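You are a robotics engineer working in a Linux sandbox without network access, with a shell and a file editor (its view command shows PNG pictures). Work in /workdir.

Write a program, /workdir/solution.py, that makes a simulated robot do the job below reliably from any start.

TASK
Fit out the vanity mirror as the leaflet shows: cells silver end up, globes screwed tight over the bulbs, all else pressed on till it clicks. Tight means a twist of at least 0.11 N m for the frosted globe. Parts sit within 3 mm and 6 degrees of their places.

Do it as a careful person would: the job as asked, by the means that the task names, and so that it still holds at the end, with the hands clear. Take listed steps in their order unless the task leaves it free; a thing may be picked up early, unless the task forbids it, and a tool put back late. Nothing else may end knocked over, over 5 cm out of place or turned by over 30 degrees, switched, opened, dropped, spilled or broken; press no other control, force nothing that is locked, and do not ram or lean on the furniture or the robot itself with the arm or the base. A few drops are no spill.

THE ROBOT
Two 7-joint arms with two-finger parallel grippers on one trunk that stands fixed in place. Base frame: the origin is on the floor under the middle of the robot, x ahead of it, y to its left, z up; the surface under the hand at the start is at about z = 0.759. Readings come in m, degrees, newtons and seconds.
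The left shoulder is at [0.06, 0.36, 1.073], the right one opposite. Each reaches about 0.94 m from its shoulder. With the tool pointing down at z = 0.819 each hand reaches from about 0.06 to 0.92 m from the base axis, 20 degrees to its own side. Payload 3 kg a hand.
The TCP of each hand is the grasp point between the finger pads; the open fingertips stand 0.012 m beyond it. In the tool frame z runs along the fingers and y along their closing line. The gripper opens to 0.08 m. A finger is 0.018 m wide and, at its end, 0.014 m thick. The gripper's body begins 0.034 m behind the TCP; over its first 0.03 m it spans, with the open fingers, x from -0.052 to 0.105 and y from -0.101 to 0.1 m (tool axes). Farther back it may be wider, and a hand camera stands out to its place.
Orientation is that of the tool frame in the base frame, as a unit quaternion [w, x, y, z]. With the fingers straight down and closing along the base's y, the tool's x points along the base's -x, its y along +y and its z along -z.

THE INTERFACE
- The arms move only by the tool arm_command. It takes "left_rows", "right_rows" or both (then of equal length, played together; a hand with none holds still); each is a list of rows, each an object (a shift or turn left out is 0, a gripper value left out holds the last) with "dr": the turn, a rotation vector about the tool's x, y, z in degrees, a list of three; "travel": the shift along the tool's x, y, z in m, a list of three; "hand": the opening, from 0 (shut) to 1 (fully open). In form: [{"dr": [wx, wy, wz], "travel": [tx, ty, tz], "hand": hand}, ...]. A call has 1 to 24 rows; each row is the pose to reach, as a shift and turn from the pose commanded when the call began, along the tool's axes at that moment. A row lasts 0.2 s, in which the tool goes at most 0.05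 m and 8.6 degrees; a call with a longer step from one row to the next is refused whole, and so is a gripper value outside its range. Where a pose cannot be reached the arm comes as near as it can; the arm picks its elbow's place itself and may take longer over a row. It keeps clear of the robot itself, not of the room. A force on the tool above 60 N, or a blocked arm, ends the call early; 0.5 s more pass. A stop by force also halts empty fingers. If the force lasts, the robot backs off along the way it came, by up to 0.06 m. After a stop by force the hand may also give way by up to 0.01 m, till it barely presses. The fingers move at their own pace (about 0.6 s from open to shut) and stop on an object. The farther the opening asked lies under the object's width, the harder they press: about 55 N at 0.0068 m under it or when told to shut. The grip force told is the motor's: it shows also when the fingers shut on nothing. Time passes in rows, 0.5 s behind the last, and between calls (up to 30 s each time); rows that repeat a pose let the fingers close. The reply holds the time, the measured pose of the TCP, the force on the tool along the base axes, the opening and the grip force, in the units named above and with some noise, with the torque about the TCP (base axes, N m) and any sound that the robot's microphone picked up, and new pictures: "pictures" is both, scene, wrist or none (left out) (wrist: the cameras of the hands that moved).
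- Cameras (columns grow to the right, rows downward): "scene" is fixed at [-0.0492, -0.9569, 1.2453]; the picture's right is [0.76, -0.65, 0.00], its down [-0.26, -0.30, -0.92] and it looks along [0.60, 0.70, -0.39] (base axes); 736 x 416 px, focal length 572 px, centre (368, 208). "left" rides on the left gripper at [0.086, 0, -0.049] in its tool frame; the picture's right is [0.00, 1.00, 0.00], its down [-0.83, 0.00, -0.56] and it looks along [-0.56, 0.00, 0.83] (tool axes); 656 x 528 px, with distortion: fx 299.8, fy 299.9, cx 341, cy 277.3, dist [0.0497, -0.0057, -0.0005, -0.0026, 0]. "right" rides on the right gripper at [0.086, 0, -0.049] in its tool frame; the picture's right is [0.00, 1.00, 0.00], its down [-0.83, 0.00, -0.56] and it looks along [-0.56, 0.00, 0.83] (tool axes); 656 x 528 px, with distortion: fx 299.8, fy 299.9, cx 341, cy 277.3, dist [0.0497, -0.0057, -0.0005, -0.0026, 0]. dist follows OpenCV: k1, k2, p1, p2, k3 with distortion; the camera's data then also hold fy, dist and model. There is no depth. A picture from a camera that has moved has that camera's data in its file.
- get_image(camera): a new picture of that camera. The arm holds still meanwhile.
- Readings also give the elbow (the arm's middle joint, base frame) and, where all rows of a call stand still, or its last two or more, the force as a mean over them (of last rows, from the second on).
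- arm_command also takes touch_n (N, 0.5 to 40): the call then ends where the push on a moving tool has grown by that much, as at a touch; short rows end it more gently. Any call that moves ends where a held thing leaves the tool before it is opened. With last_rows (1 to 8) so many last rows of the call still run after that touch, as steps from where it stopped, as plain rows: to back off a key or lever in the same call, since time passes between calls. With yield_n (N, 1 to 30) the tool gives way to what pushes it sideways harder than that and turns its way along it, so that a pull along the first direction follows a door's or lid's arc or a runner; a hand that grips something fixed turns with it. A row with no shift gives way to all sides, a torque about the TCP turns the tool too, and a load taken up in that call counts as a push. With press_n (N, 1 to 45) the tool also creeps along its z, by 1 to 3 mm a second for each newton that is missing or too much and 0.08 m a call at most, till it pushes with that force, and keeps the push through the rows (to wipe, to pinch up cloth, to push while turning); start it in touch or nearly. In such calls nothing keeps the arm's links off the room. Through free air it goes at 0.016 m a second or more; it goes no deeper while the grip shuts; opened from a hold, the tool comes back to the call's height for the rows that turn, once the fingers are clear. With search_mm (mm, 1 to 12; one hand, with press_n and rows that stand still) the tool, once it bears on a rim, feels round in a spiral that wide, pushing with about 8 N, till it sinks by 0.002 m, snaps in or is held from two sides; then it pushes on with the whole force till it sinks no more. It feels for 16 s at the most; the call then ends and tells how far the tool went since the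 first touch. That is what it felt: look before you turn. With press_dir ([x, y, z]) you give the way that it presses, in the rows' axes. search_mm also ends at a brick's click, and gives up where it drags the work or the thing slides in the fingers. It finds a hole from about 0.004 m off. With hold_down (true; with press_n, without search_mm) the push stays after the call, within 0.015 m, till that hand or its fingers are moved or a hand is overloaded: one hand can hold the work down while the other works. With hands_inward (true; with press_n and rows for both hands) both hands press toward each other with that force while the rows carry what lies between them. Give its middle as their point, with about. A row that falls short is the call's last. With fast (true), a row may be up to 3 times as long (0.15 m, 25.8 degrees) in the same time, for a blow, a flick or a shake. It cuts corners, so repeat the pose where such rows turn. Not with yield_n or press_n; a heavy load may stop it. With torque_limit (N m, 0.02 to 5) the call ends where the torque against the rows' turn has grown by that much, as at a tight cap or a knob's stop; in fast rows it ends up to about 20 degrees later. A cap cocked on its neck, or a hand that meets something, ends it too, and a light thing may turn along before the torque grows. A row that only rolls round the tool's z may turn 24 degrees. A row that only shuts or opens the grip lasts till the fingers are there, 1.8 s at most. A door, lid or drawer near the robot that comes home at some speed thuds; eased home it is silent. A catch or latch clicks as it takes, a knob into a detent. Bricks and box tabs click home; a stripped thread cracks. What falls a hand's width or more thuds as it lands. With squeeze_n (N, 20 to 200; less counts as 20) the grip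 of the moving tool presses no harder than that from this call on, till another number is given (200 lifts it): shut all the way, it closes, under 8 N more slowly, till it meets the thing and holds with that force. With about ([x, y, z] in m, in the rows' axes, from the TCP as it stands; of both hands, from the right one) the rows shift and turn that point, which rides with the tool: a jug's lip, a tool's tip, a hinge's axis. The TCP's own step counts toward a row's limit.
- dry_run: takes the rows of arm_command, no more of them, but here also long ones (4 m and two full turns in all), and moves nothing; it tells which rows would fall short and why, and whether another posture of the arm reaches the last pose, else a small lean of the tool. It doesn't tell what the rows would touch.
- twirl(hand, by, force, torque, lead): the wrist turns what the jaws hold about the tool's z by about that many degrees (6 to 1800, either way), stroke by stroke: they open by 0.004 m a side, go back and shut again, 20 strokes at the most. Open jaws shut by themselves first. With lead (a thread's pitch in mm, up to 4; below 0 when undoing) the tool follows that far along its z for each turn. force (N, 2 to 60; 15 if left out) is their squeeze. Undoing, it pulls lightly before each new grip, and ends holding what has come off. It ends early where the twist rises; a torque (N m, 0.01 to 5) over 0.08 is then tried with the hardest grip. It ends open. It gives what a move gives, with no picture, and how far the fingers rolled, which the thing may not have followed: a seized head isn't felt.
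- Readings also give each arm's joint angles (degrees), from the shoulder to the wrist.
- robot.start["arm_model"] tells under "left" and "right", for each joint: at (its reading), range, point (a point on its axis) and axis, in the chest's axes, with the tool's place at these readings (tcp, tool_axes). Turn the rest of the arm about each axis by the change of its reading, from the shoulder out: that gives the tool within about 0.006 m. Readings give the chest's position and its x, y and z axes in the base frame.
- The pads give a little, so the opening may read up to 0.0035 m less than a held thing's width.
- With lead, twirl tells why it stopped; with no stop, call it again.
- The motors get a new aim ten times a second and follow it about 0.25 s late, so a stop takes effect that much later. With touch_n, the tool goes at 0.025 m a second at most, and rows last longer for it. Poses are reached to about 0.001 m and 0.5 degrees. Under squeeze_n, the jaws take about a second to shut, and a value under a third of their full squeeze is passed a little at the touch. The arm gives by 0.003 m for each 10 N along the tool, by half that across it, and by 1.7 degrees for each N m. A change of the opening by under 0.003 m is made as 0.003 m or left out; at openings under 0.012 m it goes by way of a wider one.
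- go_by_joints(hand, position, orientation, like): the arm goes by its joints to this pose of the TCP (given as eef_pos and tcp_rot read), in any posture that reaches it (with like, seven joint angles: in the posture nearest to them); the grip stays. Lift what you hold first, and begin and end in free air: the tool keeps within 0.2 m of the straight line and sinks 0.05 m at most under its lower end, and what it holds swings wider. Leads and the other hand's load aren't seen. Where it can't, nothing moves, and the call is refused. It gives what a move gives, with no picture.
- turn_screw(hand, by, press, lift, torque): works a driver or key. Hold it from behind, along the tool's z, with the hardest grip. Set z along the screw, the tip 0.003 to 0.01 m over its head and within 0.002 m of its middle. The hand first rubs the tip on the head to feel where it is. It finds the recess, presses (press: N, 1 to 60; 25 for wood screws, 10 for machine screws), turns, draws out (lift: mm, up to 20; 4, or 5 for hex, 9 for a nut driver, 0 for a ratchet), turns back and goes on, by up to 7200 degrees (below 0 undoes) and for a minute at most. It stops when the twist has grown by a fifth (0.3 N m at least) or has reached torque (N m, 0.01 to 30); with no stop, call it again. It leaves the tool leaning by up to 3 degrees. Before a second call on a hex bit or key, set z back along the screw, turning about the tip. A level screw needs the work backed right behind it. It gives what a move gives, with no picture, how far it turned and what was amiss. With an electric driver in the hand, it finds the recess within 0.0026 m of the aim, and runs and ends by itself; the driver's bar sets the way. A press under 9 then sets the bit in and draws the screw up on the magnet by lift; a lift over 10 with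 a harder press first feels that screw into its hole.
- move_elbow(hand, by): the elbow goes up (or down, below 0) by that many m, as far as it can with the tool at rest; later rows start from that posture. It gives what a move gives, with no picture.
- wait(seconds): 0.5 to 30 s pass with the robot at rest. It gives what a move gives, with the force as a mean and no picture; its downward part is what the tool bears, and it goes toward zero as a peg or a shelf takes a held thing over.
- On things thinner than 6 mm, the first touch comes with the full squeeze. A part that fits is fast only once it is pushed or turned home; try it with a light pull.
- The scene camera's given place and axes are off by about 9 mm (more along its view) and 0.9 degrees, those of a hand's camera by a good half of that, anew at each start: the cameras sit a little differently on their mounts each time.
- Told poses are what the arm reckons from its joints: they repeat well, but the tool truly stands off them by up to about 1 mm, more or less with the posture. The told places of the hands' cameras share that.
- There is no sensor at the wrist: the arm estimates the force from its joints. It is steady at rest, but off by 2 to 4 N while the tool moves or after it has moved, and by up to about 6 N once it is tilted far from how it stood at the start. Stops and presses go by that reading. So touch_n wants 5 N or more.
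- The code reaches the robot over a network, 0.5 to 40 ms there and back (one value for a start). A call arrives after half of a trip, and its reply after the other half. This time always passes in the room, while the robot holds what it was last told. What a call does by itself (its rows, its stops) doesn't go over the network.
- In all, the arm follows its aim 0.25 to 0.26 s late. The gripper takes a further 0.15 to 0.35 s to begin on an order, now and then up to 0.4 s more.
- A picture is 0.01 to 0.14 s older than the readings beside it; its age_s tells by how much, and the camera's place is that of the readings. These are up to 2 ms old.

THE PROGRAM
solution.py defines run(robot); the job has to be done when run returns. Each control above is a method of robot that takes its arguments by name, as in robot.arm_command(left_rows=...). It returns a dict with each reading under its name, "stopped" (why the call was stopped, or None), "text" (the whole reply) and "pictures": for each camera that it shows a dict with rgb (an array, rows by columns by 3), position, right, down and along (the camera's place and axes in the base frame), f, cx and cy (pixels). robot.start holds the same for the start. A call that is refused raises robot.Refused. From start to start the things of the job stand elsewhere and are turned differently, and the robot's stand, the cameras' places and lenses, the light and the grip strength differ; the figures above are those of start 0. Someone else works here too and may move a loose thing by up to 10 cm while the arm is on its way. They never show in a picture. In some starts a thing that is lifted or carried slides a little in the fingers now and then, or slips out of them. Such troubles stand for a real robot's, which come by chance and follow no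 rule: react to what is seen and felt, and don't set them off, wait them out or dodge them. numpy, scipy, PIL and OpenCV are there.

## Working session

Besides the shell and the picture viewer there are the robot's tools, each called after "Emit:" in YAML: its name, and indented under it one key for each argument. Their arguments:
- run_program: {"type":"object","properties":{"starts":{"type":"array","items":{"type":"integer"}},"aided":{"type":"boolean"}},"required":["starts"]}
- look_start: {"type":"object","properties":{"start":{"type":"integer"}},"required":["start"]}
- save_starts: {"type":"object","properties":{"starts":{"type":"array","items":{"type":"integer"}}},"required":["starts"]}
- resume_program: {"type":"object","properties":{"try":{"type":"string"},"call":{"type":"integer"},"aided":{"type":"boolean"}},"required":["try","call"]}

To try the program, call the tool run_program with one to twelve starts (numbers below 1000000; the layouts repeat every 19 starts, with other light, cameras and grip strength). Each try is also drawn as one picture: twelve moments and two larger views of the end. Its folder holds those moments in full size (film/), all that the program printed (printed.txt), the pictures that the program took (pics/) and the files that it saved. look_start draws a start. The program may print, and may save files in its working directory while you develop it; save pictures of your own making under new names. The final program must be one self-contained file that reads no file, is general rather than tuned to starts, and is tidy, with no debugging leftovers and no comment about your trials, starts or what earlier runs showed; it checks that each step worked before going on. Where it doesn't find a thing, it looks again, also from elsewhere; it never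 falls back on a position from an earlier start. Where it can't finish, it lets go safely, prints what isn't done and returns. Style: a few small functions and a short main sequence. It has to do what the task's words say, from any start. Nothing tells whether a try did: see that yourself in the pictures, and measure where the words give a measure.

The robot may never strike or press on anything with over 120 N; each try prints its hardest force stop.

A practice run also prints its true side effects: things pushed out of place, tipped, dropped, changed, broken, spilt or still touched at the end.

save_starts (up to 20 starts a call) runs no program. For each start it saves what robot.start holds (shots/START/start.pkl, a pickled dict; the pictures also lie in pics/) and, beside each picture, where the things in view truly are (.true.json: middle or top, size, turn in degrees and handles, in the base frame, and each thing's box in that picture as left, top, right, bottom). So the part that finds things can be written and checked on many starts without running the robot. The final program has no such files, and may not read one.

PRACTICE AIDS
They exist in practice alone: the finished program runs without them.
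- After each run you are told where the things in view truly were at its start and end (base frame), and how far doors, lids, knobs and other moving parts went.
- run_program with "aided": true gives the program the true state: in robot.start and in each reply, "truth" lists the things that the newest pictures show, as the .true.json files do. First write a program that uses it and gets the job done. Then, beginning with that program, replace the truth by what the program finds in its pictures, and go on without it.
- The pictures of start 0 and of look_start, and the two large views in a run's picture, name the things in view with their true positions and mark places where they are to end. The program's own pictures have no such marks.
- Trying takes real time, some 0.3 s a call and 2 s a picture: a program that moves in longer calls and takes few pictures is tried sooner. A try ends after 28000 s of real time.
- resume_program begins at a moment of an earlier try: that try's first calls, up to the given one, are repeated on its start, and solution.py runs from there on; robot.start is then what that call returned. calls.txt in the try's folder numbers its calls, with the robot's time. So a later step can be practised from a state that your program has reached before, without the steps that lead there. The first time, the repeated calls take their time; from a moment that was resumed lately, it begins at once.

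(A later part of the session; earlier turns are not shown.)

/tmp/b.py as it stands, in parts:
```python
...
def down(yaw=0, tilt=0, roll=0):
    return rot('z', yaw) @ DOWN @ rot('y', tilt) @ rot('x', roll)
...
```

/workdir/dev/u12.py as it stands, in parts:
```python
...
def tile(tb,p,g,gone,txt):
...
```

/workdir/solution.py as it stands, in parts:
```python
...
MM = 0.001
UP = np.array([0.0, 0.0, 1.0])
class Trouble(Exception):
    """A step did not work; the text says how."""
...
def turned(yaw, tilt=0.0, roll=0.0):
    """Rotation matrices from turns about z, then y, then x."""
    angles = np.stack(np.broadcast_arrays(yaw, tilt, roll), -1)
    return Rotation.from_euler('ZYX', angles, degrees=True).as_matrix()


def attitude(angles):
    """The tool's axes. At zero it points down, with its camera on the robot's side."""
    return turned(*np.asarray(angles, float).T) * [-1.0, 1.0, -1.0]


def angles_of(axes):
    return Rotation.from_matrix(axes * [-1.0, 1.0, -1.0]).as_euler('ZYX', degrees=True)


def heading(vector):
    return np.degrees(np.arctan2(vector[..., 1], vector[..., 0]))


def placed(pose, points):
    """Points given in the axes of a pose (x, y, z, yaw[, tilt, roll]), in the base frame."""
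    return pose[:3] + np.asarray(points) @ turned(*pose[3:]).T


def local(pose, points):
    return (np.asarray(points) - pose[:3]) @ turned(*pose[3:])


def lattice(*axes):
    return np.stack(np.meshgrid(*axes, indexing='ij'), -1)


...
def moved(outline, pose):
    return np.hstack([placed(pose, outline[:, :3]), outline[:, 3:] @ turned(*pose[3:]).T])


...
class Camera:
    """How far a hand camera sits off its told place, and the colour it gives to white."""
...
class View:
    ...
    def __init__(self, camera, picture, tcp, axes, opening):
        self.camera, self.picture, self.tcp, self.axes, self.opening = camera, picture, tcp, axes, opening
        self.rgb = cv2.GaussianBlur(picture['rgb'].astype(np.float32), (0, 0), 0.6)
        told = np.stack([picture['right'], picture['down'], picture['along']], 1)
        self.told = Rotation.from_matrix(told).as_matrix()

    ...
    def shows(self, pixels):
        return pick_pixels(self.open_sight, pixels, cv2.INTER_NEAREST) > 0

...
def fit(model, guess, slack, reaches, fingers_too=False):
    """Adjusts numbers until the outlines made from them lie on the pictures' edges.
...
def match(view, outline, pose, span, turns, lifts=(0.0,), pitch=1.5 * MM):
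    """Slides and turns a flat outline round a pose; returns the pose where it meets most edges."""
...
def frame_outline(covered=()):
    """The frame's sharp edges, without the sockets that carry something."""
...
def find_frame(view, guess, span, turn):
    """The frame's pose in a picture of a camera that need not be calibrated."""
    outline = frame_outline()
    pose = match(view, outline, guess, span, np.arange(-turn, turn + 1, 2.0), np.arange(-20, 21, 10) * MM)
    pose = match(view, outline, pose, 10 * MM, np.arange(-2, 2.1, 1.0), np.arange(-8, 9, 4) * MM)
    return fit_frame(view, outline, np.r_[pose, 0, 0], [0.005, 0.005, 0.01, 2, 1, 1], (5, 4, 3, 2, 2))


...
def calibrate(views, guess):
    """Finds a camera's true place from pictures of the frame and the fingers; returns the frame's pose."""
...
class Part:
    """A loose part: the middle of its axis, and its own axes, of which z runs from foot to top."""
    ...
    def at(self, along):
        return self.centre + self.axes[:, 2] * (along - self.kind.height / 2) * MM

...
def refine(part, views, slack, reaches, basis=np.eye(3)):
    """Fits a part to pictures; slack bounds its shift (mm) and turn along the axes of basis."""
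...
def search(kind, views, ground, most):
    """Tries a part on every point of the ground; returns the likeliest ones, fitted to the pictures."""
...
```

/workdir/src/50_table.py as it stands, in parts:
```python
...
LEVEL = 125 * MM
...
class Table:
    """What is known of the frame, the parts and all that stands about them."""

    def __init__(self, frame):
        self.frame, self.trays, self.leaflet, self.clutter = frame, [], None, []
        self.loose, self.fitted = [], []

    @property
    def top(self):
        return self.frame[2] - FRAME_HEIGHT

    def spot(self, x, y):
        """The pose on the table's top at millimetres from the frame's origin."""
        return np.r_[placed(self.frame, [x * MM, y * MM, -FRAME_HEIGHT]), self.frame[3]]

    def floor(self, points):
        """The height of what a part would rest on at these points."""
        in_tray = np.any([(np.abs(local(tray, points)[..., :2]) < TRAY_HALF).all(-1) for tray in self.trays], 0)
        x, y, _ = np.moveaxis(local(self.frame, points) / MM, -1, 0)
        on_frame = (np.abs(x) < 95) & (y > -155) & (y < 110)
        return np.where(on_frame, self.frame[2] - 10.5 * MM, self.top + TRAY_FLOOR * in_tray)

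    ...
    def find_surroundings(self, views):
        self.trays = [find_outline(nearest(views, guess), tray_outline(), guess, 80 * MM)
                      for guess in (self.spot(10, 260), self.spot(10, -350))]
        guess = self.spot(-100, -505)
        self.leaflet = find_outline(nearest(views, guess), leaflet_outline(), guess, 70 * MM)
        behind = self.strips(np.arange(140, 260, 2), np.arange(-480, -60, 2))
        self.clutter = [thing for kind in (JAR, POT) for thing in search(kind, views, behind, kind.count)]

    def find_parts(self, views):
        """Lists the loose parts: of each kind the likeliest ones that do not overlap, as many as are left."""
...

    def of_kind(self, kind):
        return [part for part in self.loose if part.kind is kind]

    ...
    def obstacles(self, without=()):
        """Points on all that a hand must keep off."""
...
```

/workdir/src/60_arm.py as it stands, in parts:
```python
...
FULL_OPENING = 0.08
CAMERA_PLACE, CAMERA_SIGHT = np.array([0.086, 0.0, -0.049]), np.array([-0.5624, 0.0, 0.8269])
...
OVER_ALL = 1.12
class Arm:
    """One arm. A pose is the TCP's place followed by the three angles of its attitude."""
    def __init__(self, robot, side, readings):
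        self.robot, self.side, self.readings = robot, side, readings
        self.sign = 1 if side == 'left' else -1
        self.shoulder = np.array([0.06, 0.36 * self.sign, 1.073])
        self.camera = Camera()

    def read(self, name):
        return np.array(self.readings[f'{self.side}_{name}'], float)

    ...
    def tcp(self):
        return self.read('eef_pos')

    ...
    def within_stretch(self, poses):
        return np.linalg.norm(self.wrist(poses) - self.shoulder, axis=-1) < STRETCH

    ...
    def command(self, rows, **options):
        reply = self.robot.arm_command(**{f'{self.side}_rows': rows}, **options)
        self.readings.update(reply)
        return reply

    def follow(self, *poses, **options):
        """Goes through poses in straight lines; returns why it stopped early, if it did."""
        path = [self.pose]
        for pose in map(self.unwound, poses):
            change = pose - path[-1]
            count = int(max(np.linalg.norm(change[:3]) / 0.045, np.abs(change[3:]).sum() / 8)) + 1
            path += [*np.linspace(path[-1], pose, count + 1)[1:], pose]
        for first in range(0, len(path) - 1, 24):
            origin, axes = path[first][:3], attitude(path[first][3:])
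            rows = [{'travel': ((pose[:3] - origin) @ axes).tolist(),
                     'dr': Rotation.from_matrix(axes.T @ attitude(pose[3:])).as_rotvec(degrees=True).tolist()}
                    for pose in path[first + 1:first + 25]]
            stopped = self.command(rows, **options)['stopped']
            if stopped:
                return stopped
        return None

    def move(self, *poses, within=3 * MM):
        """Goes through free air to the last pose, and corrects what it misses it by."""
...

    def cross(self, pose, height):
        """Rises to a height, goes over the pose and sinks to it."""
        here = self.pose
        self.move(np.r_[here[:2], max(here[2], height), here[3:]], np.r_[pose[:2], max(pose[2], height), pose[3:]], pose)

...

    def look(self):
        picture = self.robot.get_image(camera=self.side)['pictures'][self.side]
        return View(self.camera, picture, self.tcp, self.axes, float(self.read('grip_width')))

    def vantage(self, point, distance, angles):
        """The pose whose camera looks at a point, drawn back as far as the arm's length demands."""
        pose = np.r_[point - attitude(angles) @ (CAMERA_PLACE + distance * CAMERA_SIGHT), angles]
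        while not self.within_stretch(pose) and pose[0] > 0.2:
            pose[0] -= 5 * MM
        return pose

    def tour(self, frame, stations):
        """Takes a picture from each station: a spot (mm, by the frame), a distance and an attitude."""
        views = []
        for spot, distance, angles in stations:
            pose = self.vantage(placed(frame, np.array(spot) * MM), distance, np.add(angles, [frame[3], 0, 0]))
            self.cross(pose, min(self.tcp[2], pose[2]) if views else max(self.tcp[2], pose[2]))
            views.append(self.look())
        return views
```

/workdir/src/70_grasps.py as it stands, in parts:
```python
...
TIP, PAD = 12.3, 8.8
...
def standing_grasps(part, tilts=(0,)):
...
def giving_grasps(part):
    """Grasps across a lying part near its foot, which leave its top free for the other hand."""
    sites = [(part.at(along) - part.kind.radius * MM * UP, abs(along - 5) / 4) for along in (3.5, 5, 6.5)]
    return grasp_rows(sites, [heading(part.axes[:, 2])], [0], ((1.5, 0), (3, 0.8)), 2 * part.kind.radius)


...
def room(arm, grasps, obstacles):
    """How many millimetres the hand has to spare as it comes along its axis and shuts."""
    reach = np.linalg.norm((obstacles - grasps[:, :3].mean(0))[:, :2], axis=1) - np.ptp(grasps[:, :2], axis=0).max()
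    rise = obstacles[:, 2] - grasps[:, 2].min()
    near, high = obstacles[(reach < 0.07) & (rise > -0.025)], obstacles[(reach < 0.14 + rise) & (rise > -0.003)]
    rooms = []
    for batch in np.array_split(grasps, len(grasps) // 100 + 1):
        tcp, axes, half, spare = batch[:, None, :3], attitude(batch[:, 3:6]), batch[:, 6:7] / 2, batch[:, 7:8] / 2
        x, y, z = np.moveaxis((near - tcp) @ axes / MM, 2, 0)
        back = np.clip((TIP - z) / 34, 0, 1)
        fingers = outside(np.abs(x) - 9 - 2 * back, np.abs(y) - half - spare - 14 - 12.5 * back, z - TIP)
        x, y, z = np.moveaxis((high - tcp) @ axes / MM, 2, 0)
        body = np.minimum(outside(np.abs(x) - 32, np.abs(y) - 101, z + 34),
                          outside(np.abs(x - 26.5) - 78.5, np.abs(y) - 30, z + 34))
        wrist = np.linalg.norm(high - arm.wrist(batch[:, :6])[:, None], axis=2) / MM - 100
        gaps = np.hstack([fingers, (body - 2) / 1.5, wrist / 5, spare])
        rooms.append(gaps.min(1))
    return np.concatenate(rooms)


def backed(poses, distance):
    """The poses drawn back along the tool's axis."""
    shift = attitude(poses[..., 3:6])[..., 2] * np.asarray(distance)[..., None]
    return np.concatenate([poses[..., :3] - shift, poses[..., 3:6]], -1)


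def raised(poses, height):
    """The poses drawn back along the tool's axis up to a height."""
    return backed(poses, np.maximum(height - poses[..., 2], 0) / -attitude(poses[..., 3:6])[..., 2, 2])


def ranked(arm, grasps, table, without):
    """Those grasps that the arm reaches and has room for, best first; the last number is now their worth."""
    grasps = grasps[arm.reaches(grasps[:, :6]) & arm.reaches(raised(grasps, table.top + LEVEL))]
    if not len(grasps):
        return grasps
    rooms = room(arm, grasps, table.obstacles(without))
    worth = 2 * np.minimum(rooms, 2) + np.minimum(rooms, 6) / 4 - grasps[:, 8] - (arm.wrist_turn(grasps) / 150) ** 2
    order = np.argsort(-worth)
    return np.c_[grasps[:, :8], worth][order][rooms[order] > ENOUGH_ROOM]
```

View /workdir/v/a.png

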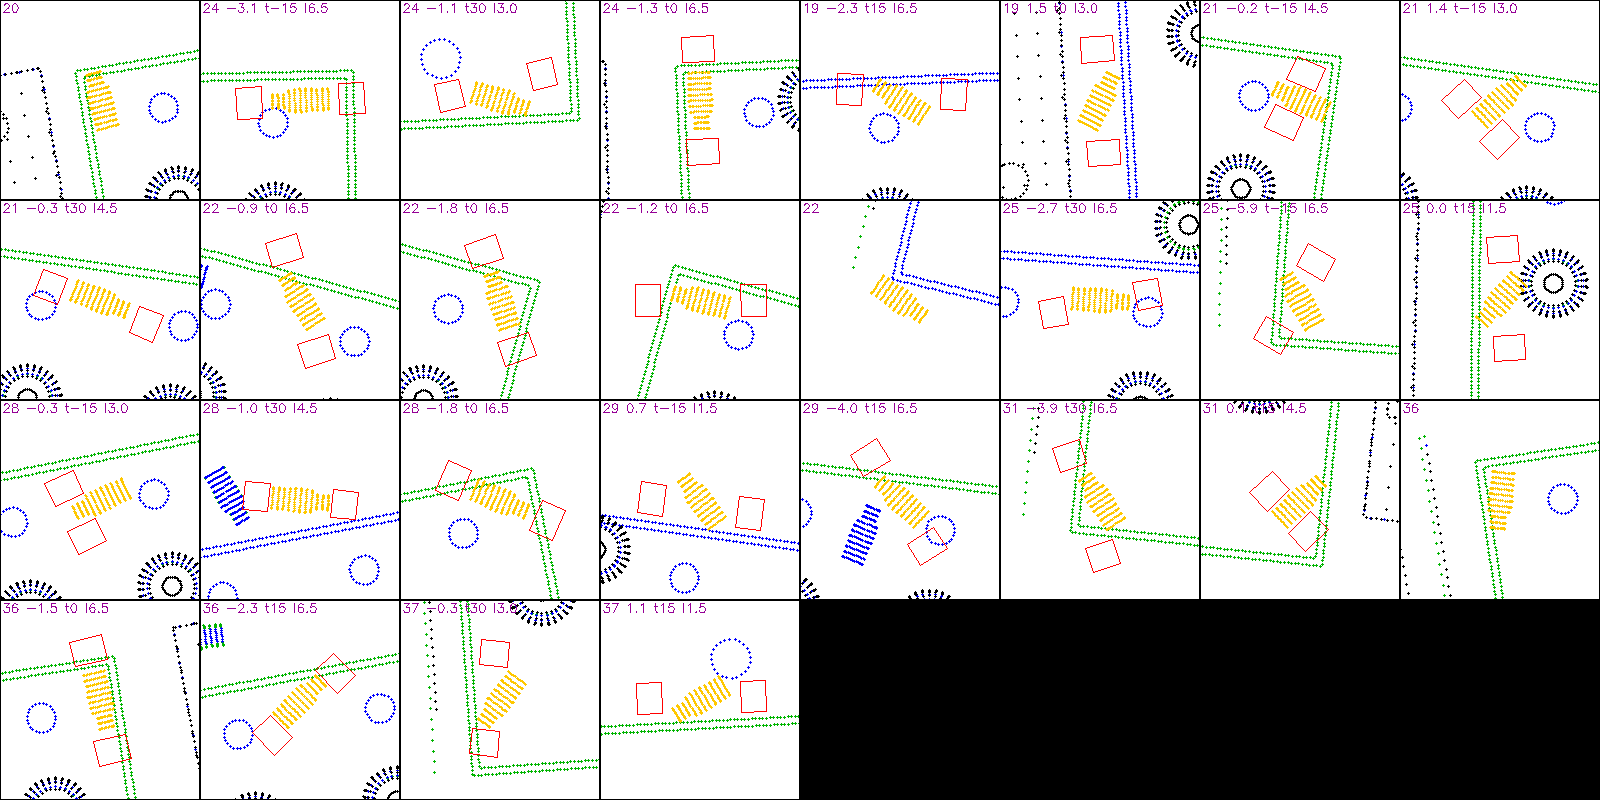

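```bash
cd /workdir; python3 - <<'E'
p='src/60_arm.py'; s=open(p).read()
s=s.replace("        self.camera = Camera()\n","        self.camera, self.partner, self.hold = Camera(), None, None\n")
s=s.replace('''    def follow(self, *poses, **options):''','''    def follow(self, *poses, step=0.045, **options):''')
s=s.replace("np.linalg.norm(change[:3]) / 0.045","np.linalg.norm(change[:3]) / step")
s=s.replace('''        for pose in map(self.unwound, poses):
            change = pose - path[-1]
''','''        for pose in map(self.unwound, poses):
            change = pose - path[-1]
            if len(path) > 1 and np.abs(change).max() < 0.1 * MM:
                continue
''')
a=s.index("    def cross(self"); b=s.index("    def look(self")
s=s[:a]+'''    def feel(self, pose, step=1.5 * MM):
        """Goes slowly towards a pose until it touches something; returns how far short it ended."""
        stopped = self.follow(pose, step=step, touch_n=7)
        if stopped and 'touch' not in stopped:
            raise Trouble(f'the {self.side} arm was stopped: {stopped}')
        return np.linalg.norm(self.tcp - pose[:3])

    def cross(self, pose, height):
        """Rises to a height, goes over the pose and sinks to it."""
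        here = self.pose
        self.move(np.r_[here[:2], max(here[2], height), here[3:]], np.r_[pose[:2], max(pose[2], height), pose[3:]], pose)

    def grip(self, opening, squeeze=200):
        self.command([{'hand': float(np.clip(opening / FULL_OPENING, 0, 1))}, {}], squeeze_n=squeeze)

    @property
    def rest(self):
        return np.array([0.3, 0.42 * self.sign, OVER_ALL, 0, 0, 0])

'''+s[b:]
a=s.index("    def vantage(self"); b=s.index("    def tour(self")
s=s[:a]+'''    def drawn_in(self, pose):
        """The pose, drawn towards the robot as far as the arm's length demands."""
        pose = pose.copy()
        while not self.within_stretch(pose) and pose[0] > 0.2:
            pose[0] -= 5 * MM
        return pose

'''+s[b:]
s=s.replace('''            pose = self.vantage(placed(frame, np.array(spot) * MM), distance, np.add(angles, [frame[3], 0, 0]))
''','''            angles = np.add(angles, [frame[3], 0, 0])
            sight = attitude(angles) @ (CAMERA_PLACE + distance * CAMERA_SIGHT)
            pose = self.drawn_in(np.r_[placed(frame, np.array(spot) * MM) - sight, angles])
''')
s=s.replace("float(self.read('grip_width'))","self.opening")
s=s.replace('''    @property
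    def pose(self):''','''    @property
    def opening(self):
        return float(self.read('grip_width'))

    @property
    def pose(self):''')
open(p,'w').write(s)

p='src/50_table.py'; s=open(p).read()
s=s.replace('''    def of_kind(self''','''    def find_again(self, part, views):
        """Searches for a part close round the spot where it was seen."""
        ground = part.centre + lattice(np.arange(-14, 15, 1.5), np.arange(-14, 15, 1.5), [0]).reshape(-1, 3) * MM
        ground[:, 2] = self.floor(part.centre)
        return max(search(part.kind, views, [ground], 3), key=lambda found: found.merit, default=None)

    def follow_frame(self, views):
        """Updates the frame's pose, which gives way to pushes."""
        outline = frame_outline([place.spot for place in self.fitted])

        def model(pose):
            return [(view, moved(outline, pose), True) for view in views]

        for span, turn in ((12 * MM, 4), (110 * MM, 30)):
            guess = match(views[0], outline, self.frame, span, np.arange(-turn, turn + 1, 1.0))
            pose, share = fit(model, guess, [0.002, 0.002, 0.0007, 1], (6, 4, 3, 2, 2))
            if share > 0.4:
                self.frame = np.r_[pose[:2], self.frame[2], pose[3]]
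                return share
        raise Trouble('the frame does not show')

    def off_leaflet(self, pose):
        """The pose, moved to the left as far as a hand needs to turn beside the leaflet."""
        lack = max(0.2 - local(self.leaflet, pose[:3])[1], 0)
        return np.r_[pose[:3] + lack * turned(self.leaflet[3])[:, 1], pose[3:]]

    def of_kind(self''')
open(p,'w').write(s)

p='src/70_grasps.py'; s=open(p).read()
s=s.replace("np.abs(y) - half - spare - 14 - 12.5 * back, z - TIP)","np.abs(y) - half - spare - 14 - 12.5 * back, 2 * (z - TIP + 0.6))")
open(p,'w').write(s)

open('src/80_handling.py','w').write('''# ---------------------------------------------------------------- handling

@dataclass
class Hold:
    """A held part in the tool's axes, and the grasp that it was taken with, measured from the floor under it."""
    part: Part
    grasp: np.ndarray
    width: float


def travel(arm, table, pose):
    """Draws the hand up along its axis and takes it to the same height over the pose."""
    start, end = raised(arm.pose, table.top + LEVEL), raised(pose, table.top + LEVEL)
    arm.move(start, arm.drawn_in(table.off_leaflet(start)), arm.drawn_in(table.off_leaflet(end)), end)


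def park(arm, table):
    if np.linalg.norm(arm.tcp - arm.rest[:3]) > 0.02:
        travel(arm, table, arm.rest)


def in_hand(arm, part):
    return Part(part.kind, (part.centre - arm.tcp) @ arm.axes, arm.axes.T @ part.axes)


def carried(arm):
    part = arm.hold.part
    return Part(part.kind, arm.tcp + arm.axes @ part.centre, arm.axes @ part.axes)


def shut_on(arm, part, grasp, floor, squeeze):
    """Shuts the fingers, which centre the part and turn it square to them."""
    arm.grip(0, squeeze)
    width, least = arm.opening / MM, min(grasp[6], 2 * part.kind.radius) - 5.5
    if not least < width < grasp[6] + 2.5:
        arm.grip((grasp[6] + grasp[7]) * MM)
        raise Trouble(f'the fingers did not shut on the {part.kind.name}')
    held = in_hand(arm, part)
    axis = held.axes[:, 0 if part.kind.length else 2]
    square = np.round(axis * [0, 1, 0]) if abs(axis[1]) > 0.7 else axis * [1, 0, 1]
    held.centre[1], held.axes = 0.0, Rotation.align_vectors(square, axis)[0].as_matrix() @ held.axes
    arm.hold = Hold(held, np.r_[0, 0, arm.tcp[2] - floor, grasp[3:]], width)


def check_hold(arm):
    if arm.opening / MM < arm.hold.width - 4 and arm.opening < 8 * MM:
        name, arm.hold = arm.hold.part.kind.name, None
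        raise Trouble(f'the {name} slipped out of the fingers')


def pick(arm, table, part, grasp, squeeze=200):
    """Takes a part, unless a closer look shows that it lies otherwise; tells whether it did."""
    park(arm.partner, table)
    arm.grip((grasp[6] + grasp[7]) * MM)
    travel(arm, table, grasp[:6])
    views = [arm.look()]
    arm.move(backed(grasp, 0.04))
    views.append(arm.look())
    seen = table.find_again(part, views)
    if seen is None or seen.merit < 0.35:
        raise Trouble(f'the {part.kind.name} is not where it was seen')
    axis = 0 if part.kind.length else 2
    shift, turn = seen.centre - part.centre, (heading(seen.axes[:, axis]) - heading(part.axes[:, axis]) + 180) % 360 - 180
    turn = (turn + 90) % 180 - 90 if part.kind.length else turn * (not part.upright)
    if DEBUG: print('  pick', arm.side, part.kind.name, 'shift', shift / MM, 'turn %.1f merit %.2f' % (turn, seen.merit), 'grasp', grasp[3:])
    table.loose[table.loose.index(part)] = seen
    if np.linalg.norm(shift) > 3 * MM or abs(turn) > 10 or seen.upright != part.upright:
        return False
    pose = np.r_[seen.centre + turned(turn) @ (grasp[:3] - part.centre), grasp[3] + turn, grasp[4:6]]
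    arm.move(backed(pose, 0.035), within=0.4 * MM)
    short = arm.feel(pose)
    if DEBUG: print('   short %.1f' % (short / MM), arm.read('contact_force'))
    if short > 3 * MM:
        raise Trouble(f'the hand met something on its way to the {part.kind.name}')
    shut_on(arm, seen, grasp, table.floor(seen.centre), squeeze)
    table.loose.remove(seen)
    arm.move(arm.pose + np.r_[0.014 * UP, 0, 0, 0])
    check_hold(arm)
    return True


def let_go(arm, table):
    """Opens the fingers and draws the hand up."""
    arm.grip((arm.hold.grasp[6] + arm.hold.grasp[7]) * MM)
    arm.hold = None
    arm.move(raised(arm.pose, table.top + LEVEL))


def ready_grasps(part):
    """The grasps from which a part can go on to its place."""
    return standing_grasps(part) if part.upright else giving_grasps(part)


def free_spots(table, radius):
    """Spots on the trays' floors and on the frame's glass, with how many millimetres are free round a part there."""
    spots = [placed(tray, lattice(np.arange(-70, 71, 7), np.arange(-105, 106, 7), [0]).reshape(-1, 3) * MM)
             for tray in table.trays]
    spots = np.vstack([*spots, placed(table.frame, lattice(np.arange(-30, 31, 10), [-50, -35, -20], [0]).reshape(-1, 3) * MM)])
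    spots[:, 2], obstacles = table.floor(spots), table.obstacles()
    free = [np.linalg.norm((obstacles[obstacles[:, 2] > spot[2] + 4 * MM] - spot)[:, :2], axis=1).min() for spot in spots]
    return spots, np.array(free) / MM - radius


def plan_put_down(arm, table, taker, keep_off=None):
    """The pose in which to set the held part down, so that the taker has a good grasp on it there."""
    part, grasp = arm.hold.part, arm.hold.grasp
    spots, free = free_spots(table, np.linalg.norm((carried(arm).skin - carried(arm).centre)[:, :2], axis=1).max() / MM)
    worth = np.minimum(free, 20) - 12 * (spots[:, 2] > table.top + 0.01) - 10 * np.linalg.norm(spots - arm.tcp, axis=1)
    usable = (free > 4) & taker.within_stretch(np.c_[spots + 0.1 * UP, 0 * spots])
    if keep_off is not None:
        usable &= np.linalg.norm(spots - keep_off, axis=1) > 0.09
    plans = []
    while usable.any() and len(plans) < 30:
        spot = spots[usable][worth[usable].argmax()]
        merit, usable = worth[usable].max(), usable & (np.linalg.norm(spots - spot, axis=1) > 0.015)
        angles = np.array([[yaw, grasp[4], 0] for yaw in range(0, 360, 20)])
        tcps = spot + grasp[2] * UP - attitude(angles) @ part.centre * [1, 1, 0]
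        rows = np.c_[tcps, angles, np.tile([grasp[6], max(grasp[7], 8), 0], (len(angles), 1))]
        for row in ranked(arm, rows, table)[:18 if part.kind.lies else 3]:
            there = Part(part.kind, row[:3] + attitude(row[3:6]) @ part.centre, attitude(row[3:6]) @ part.axes)
            after = ranked(taker, ready_grasps(there), table)[:1, 8]
            plans += [(row[8] + value + merit / 5, row, there) for value in after]
    if not plans:
        raise Trouble(f'there is no free spot for the {part.kind.name}')
    return max(plans, key=lambda plan: plan[0])[1:]


def put_down(arm, table, row, there):
    """Sets the held part down."""
    over = row[:6] + np.r_[0.014 * UP, 0, 0, 0]
    travel(arm, table, over)
    arm.move(over)
    check_hold(arm)
    arm.feel(row[:6])
    arm.hold.grasp[7] = row[7]
    table.loose.append(there)
    let_go(arm, table)


def hand_over(giver, table):
    """One hand holds a part up aslant by its foot, and the other takes it along its axis."""
    taker, kind = giver.partner, giver.hold.part.kind
    middle = table.spot(-30, -190)[:3] + 0.14 * UP
    travel(giver, table, np.r_[np.clip(middle, [0.48, -0.06, 0], [0.6, 0.08, 2]), 90, -45, 0])
    check_hold(giver)
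    part, views = carried(giver), []
    grasp = np.r_[part.at(kind.hold + TIP), -90, -45, 0, 2 * kind.radius, 12, 0]
    taker.grip(0.03)
    for turn in (40, -40, 0):
        axes = attitude(grasp[3:6]) @ turned(turn)
        pose = np.r_[backed(grasp, 0.05)[:3], angles_of(axes)]
        taker.move(*[backed(grasp, 0.15)][len(views):], pose)
        views.append(taker.look())
    part = refine(part, views, [3, 3, 3, 3, 3, 0], (10, 7, 4, 3, 2, 2), part.axes)
    if DEBUG: print('  hand over', (part.centre - carried(giver).centre) @ taker.axes / MM, part.axes[:, 2] @ taker.axes, part.merit)
    if part.merit < 0.35:
        raise Trouble(f'the {kind.name} does not show in the other hand')
    lean = Rotation.align_vectors(-part.axes[:, 2], taker.axes[:, 2])[0].as_matrix()
    grasp[:6] = np.r_[part.at(kind.hold + TIP), angles_of(lean @ taker.axes)]
    taker.move(backed(grasp, 0.02), within=0.3 * MM)
    if taker.feel(grasp[:6]) > 2 * MM:
        raise Trouble('the hands met')
    shut_on(taker, part, np.r_[grasp[:4], 0, 0, grasp[6:]], taker.tcp[2] - (kind.hold + TIP) * MM, 200)
    giver.grip(0.03)
    giver.hold = None
    giver.move(backed(giver.pose, 0.06))
    park(giver, table)
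    check_hold(taker)


''')
p='src/70_grasps.py'; s=open(p).read()
s=s.replace("def ranked(arm, grasps, table, without):","def ranked(arm, grasps, table, without=()):")
open(p,'w').write(s)
open('src/90_job.py','w').write('''# ---------------------------------------------------------------- the job
# A station of a camera is a spot (mm, by the frame), the distance to it and the tool's attitude.

CALIBRATION = {
    'left': [((0, -30, 0), 0.26, (0, 25, 0)), ((0, -30, 0), 0.22, (-75, 10, 0)), ((0, -30, 0), 0.20, (0, -5, 0)),
             ((0, -30, 0), 0.22, (70, 10, 0)), ((0, -60, 0), 0.24, (0, 20, 20))],
    'right': [((0, -90, 0), 0.25, (80, 5, 0)), ((0, -110, 0), 0.23, (130, 10, 0)), ((0, -100, 0), 0.25, (180, 20, 0)),
              ((0, -110, 0), 0.22, (30, 5, 0))]}
SURVEY = {
    'left': [((40, 170, -33), 0.28, (0, 15, 0)), ((40, 360, -33), 0.28, (0, 15, 0)), ((50, 350, -33), 0.28, (180, 22, 0)),
             ((50, 170, -33), 0.28, (180, 22, 0)), ((50, -20, -33), 0.28, (180, 22, 0))],
    'right': [((40, -220, -33), 0.28, (0, 15, 0)), ((40, -340, -33), 0.29, (0, 15, 0)),
              ((50, -340, -33), 0.29, (180, 22, 0)), ((50, -210, -33), 0.28, (180, 22, 0))]}


def sight_frame(arm):
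    """Looks over the table, from one side after another, until the frame shows."""
    for x, y in ((0.52, 0.2), (0.45, 0.05), (0.6, 0.35), (0.62, 0.05), (0.45, 0.35)):
        arm.move(np.array([x, y, 1.08, 0, 20, 0]))
        pose, share = find_frame(arm.look(), np.array([x + 0.08, y, 0.793, 0]), 0.18, 24)
        if share > 0.5:
            return pose[:4]
    raise Trouble('the frame does not show')


def get_bearings(arms):
    """Calibrates both cameras on the frame, and maps the table."""
    arms[1].cross(arms[1].rest, OVER_ALL)
    frame, views = sight_frame(arms[0]), []
    for arm in arms:
        pictures = arm.tour(frame, CALIBRATION[arm.side][:2])
        arm.grip(FULL_OPENING / 2)
        pose, share = calibrate(pictures + arm.tour(frame, CALIBRATION[arm.side][2:]), frame)
        if DEBUG: print('calibrated', arm.side, pose * 1000, share, arm.camera.offset * 1000)
        frame = pose if arm is arms[0] else frame
        arm.grip(FULL_OPENING)
        views += arm.tour(frame, SURVEY[arm.side])
        arm.cross(arm.rest, OVER_ALL)
    table = Table(frame)
    table.find_surroundings(views)
    table.find_parts(views)
    return table


def make_arms(robot):
    readings = dict(robot.start)
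    left, right = Arm(robot, 'left', readings), Arm(robot, 'right', readings)
    left.partner, right.partner = right, left
    return left, right


''')
E
cat > dev/x1.py <<'E'
import pickle
DEBUG=True
np.set_printoptions(precision=1,suppress=True,linewidth=200)
def dump(arms,table,name='state.pkl'):
    pk=lambda L:[(c.kind.name,c.centre,c.axes,c.merit) for c in L]
    pickle.dump(dict(frame=table.frame,trays=table.trays,leaflet=table.leaflet,clutter=pk(table.clutter),loose=pk(table.loose),cams=[(a.camera.offset,a.camera.white) for a in arms]),open(name,'wb'))
def run(robot):
    arms=L,R=make_arms(robot); table=get_bearings(arms); dump(arms,table)
    print([(p.kind.name[:3],round(float(p.merit),2),(local(table.frame,p.centre)[:2]*1e3).round().tolist()) for p in table.loose])
    print('END OF SETUP', robot.start['t'], L.readings['t'])
    SH=[]
    # gripper pictures
    R.move(np.array([.42,-.12,1.12,0,0,0]))
    L.move(np.array([.42,.16,1.12,-90,-40,0]))
    for yaw in (0,90,180):
        R.move(np.array([.42,-.12,1.12,yaw,0,0])); v=L.look(); SH.append(dict(v.picture,p=v.tcp,R=v.axes,w=v.opening,other=(R.tcp,R.axes)))
    pickle.dump(SH,open('grip.pkl','wb'))
    L.move(L.rest); R.move(R.rest)
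    # touch heights
    L.grip(0); tray=table.trays[0]
    for name,pt in (('floor',[-62,40,5]),('rim',[-89,40,10.5]),('ring',[-62,80,13.5]),('table',[0,160,0])):
        p=np.r_[placed(tray,np.array(pt)*MM)+TIP*MM*UP,tray[3],0,0]; travel(L,table,p); L.move(backed(p,0.006),within=.3*MM); L.move(backed(p,0.003),within=.3*MM); F0=L.read('contact_force'); out=[]
        for k in range(8):
            L.command([{'travel':[0,0,0.001]},{'travel':[0,0,0.001]}]); out.append('%.2f/%.1f'%((L.tcp[2]-table.top)/MM-TIP,(L.read('contact_force')-F0)[2]))
            if (L.read('contact_force')-F0)[2]>9: break
        print(name,out)
    p=np.r_[placed(tray,np.array([0,160,-5])*MM)+TIP*MM*UP,tray[3],0,0]; L.move(backed(p,.02)); print(repr(L.follow(p,step=.0015,touch_n=7)),L.read('contact_force'))
    park(L,table)
E
cat src/*.py dev/x1.py > solution.py
```

```text
(no output)
```

Emit:
run_program:
  starts: [0]

```text
start 0: the program ran to its end; ended at 196 s after 120 calls; force stops 0; side effects: none; picture: runs/015_start0/film.png
truly, at the start (base frame, m): vanity mirror frame middle [0.581, 0.14, 0.779], turned -87.0 degrees; battery cell middle [0.48, 0.555, 0.789], turned 54.0 degrees; battery cell middle [0.598, 0.43, 0.789], turned 81.0 degrees; small bulb middle [0.674, -0.142, 0.771], turned -76.0 degrees; small bulb middle [0.597, 0.314, 0.766], turned -26.0 degrees; small bulb middle [0.496, -0.042, 0.766], turned 170.0 degrees; small bulb middle [0.509, 0.367, 0.78], turned -87.0 degrees; small bulb middle [0.538, -0.156, 0.771], turned 72.0 degrees; frosted globe middle [0.552, 0.529, 0.784], turned -87.0 degrees; frosted globe middle [0.602, -0.083, 0.784], turned -88.0 degrees; frosted globe middle [0.556, 0.449, 0.784], turned -87.0 degrees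; frosted globe middle [0.605, -0.163, 0.784], turned -88.0 degrees; frosted globe middle [0.561, 0.37, 0.784], turned -87.0 degrees; frosted globe middle [0.572, -0.265, 0.784], turned 13.0 degrees; battery cover middle [0.622, 0.373, 0.776], turned -87.0 degrees; dimmer knob middle [0.546, -0.198, 0.772], turned -134.0 degrees
truly, at the end (base frame, m): vanity mirror frame middle [0.581, 0.14, 0.779], turned -87.0 degrees; battery cell middle [0.48, 0.555, 0.789], turned 54.0 degrees; battery cell middle [0.598, 0.43, 0.789], turned 81.0 degrees; small bulb middle [0.674, -0.142, 0.771], turned -76.0 degrees; small bulb middle [0.496, -0.042, 0.766], turned 170.0 degrees; small bulb middle [0.509, 0.367, 0.78], turned -87.0 degrees; small bulb middle [0.538, -0.156, 0.771], turned 72.0 degrees; frosted globe middle [0.552, 0.529, 0.784], turned -87.0 degrees; frosted globe middle [0.602, -0.083, 0.784], turned -88.0 degrees; frosted globe middle [0.556, 0.449, 0.784], turned -87.0 degrees; frosted globe middle [0.605, -0.163, 0.784], turned -88.0 degrees; frosted globe middle [0.561, 0.37, 0.784], turned -87.0 degrees; frosted globe middle [0.572, -0.265, 0.784], turned 13.0 degrees; battery cover middle [0.622, 0.373, 0.776], turned -87.0 degrees; dimmer knob middle [0.546, -0.198, 0.772], turned -134.0 degrees; magnifying mirror middle [0.669, -0.2, 0.772], turned -88.0 degrees
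calibrated left [ 579.8  181.1  792.6 3376.4] 0.8129456939111355 [-0.3 -3.  10.3  2.7 12.7  3.7]
calibrated right [ 579.3  181.2  792.6 3248.6] 0.7945984363894811 [-3.6  1.4  4.2  2.2  3.3 -0.1]
[('glo', 0.94, [7.0, -265.0]), ('glo', 0.9, [5.0, -345.0]), ('glo', 0.87, [-33.0, -445.0]), ('bul', 0.83, [-62.0, -334.0]), ('glo', 0.8, [-7.0, 189.0]), ('glo', 0.77, [-7.0, 269.0]), ('kno', 0.76, [-56.0, -377.0]), ('bul', 0.75, [76.0, -329.0]), ('bul', 0.73, [-98.0, -218.0]), ('glo', 0.73, [-7.0, 349.0]), ('cov', 0.71, [55.0, 189.0]), ('cel', 0.7, [-78.0, 379.0]), ('bul', 0.66, [-43.0, 410.0]), ('cel', 0.65, [34.0, 247.0]), ('bul', 0.64, [-59.0, 189.0]), ('bul', 0.63, [26.0, 131.0]), ('mag', 0.59, [67.0, -386.0])]
END OF SETUP 0.0 90.4
floor ['7.40/1.6', '7.20/2.2', '6.50/3.3', '6.40/4.8', '6.10/6.8', '5.70/8.7', '5.60/9.3']
rim ['11.50/0.5', '10.90/1.5', '10.80/4.4', '10.80/7.1', '10.80/10.0']
ring ['15.30/0.3', '14.30/0.2', '13.60/0.6', '13.60/2.5', '13.60/5.0', '13.60/7.7', '13.60/10.2']
table ['1.70/-0.1', '0.80/-0.3', '-0.20/0.2', '-0.30/2.3', '-0.30/5.1', '-0.30/7.4', '-0.30/9.7']
"stopped in row 14 (left hand): the force on the tool changed by as much as was asked; the commanded pose now lies on the row's line, as far along as the tool got" [-0.9 -2.6 -1.1]
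```

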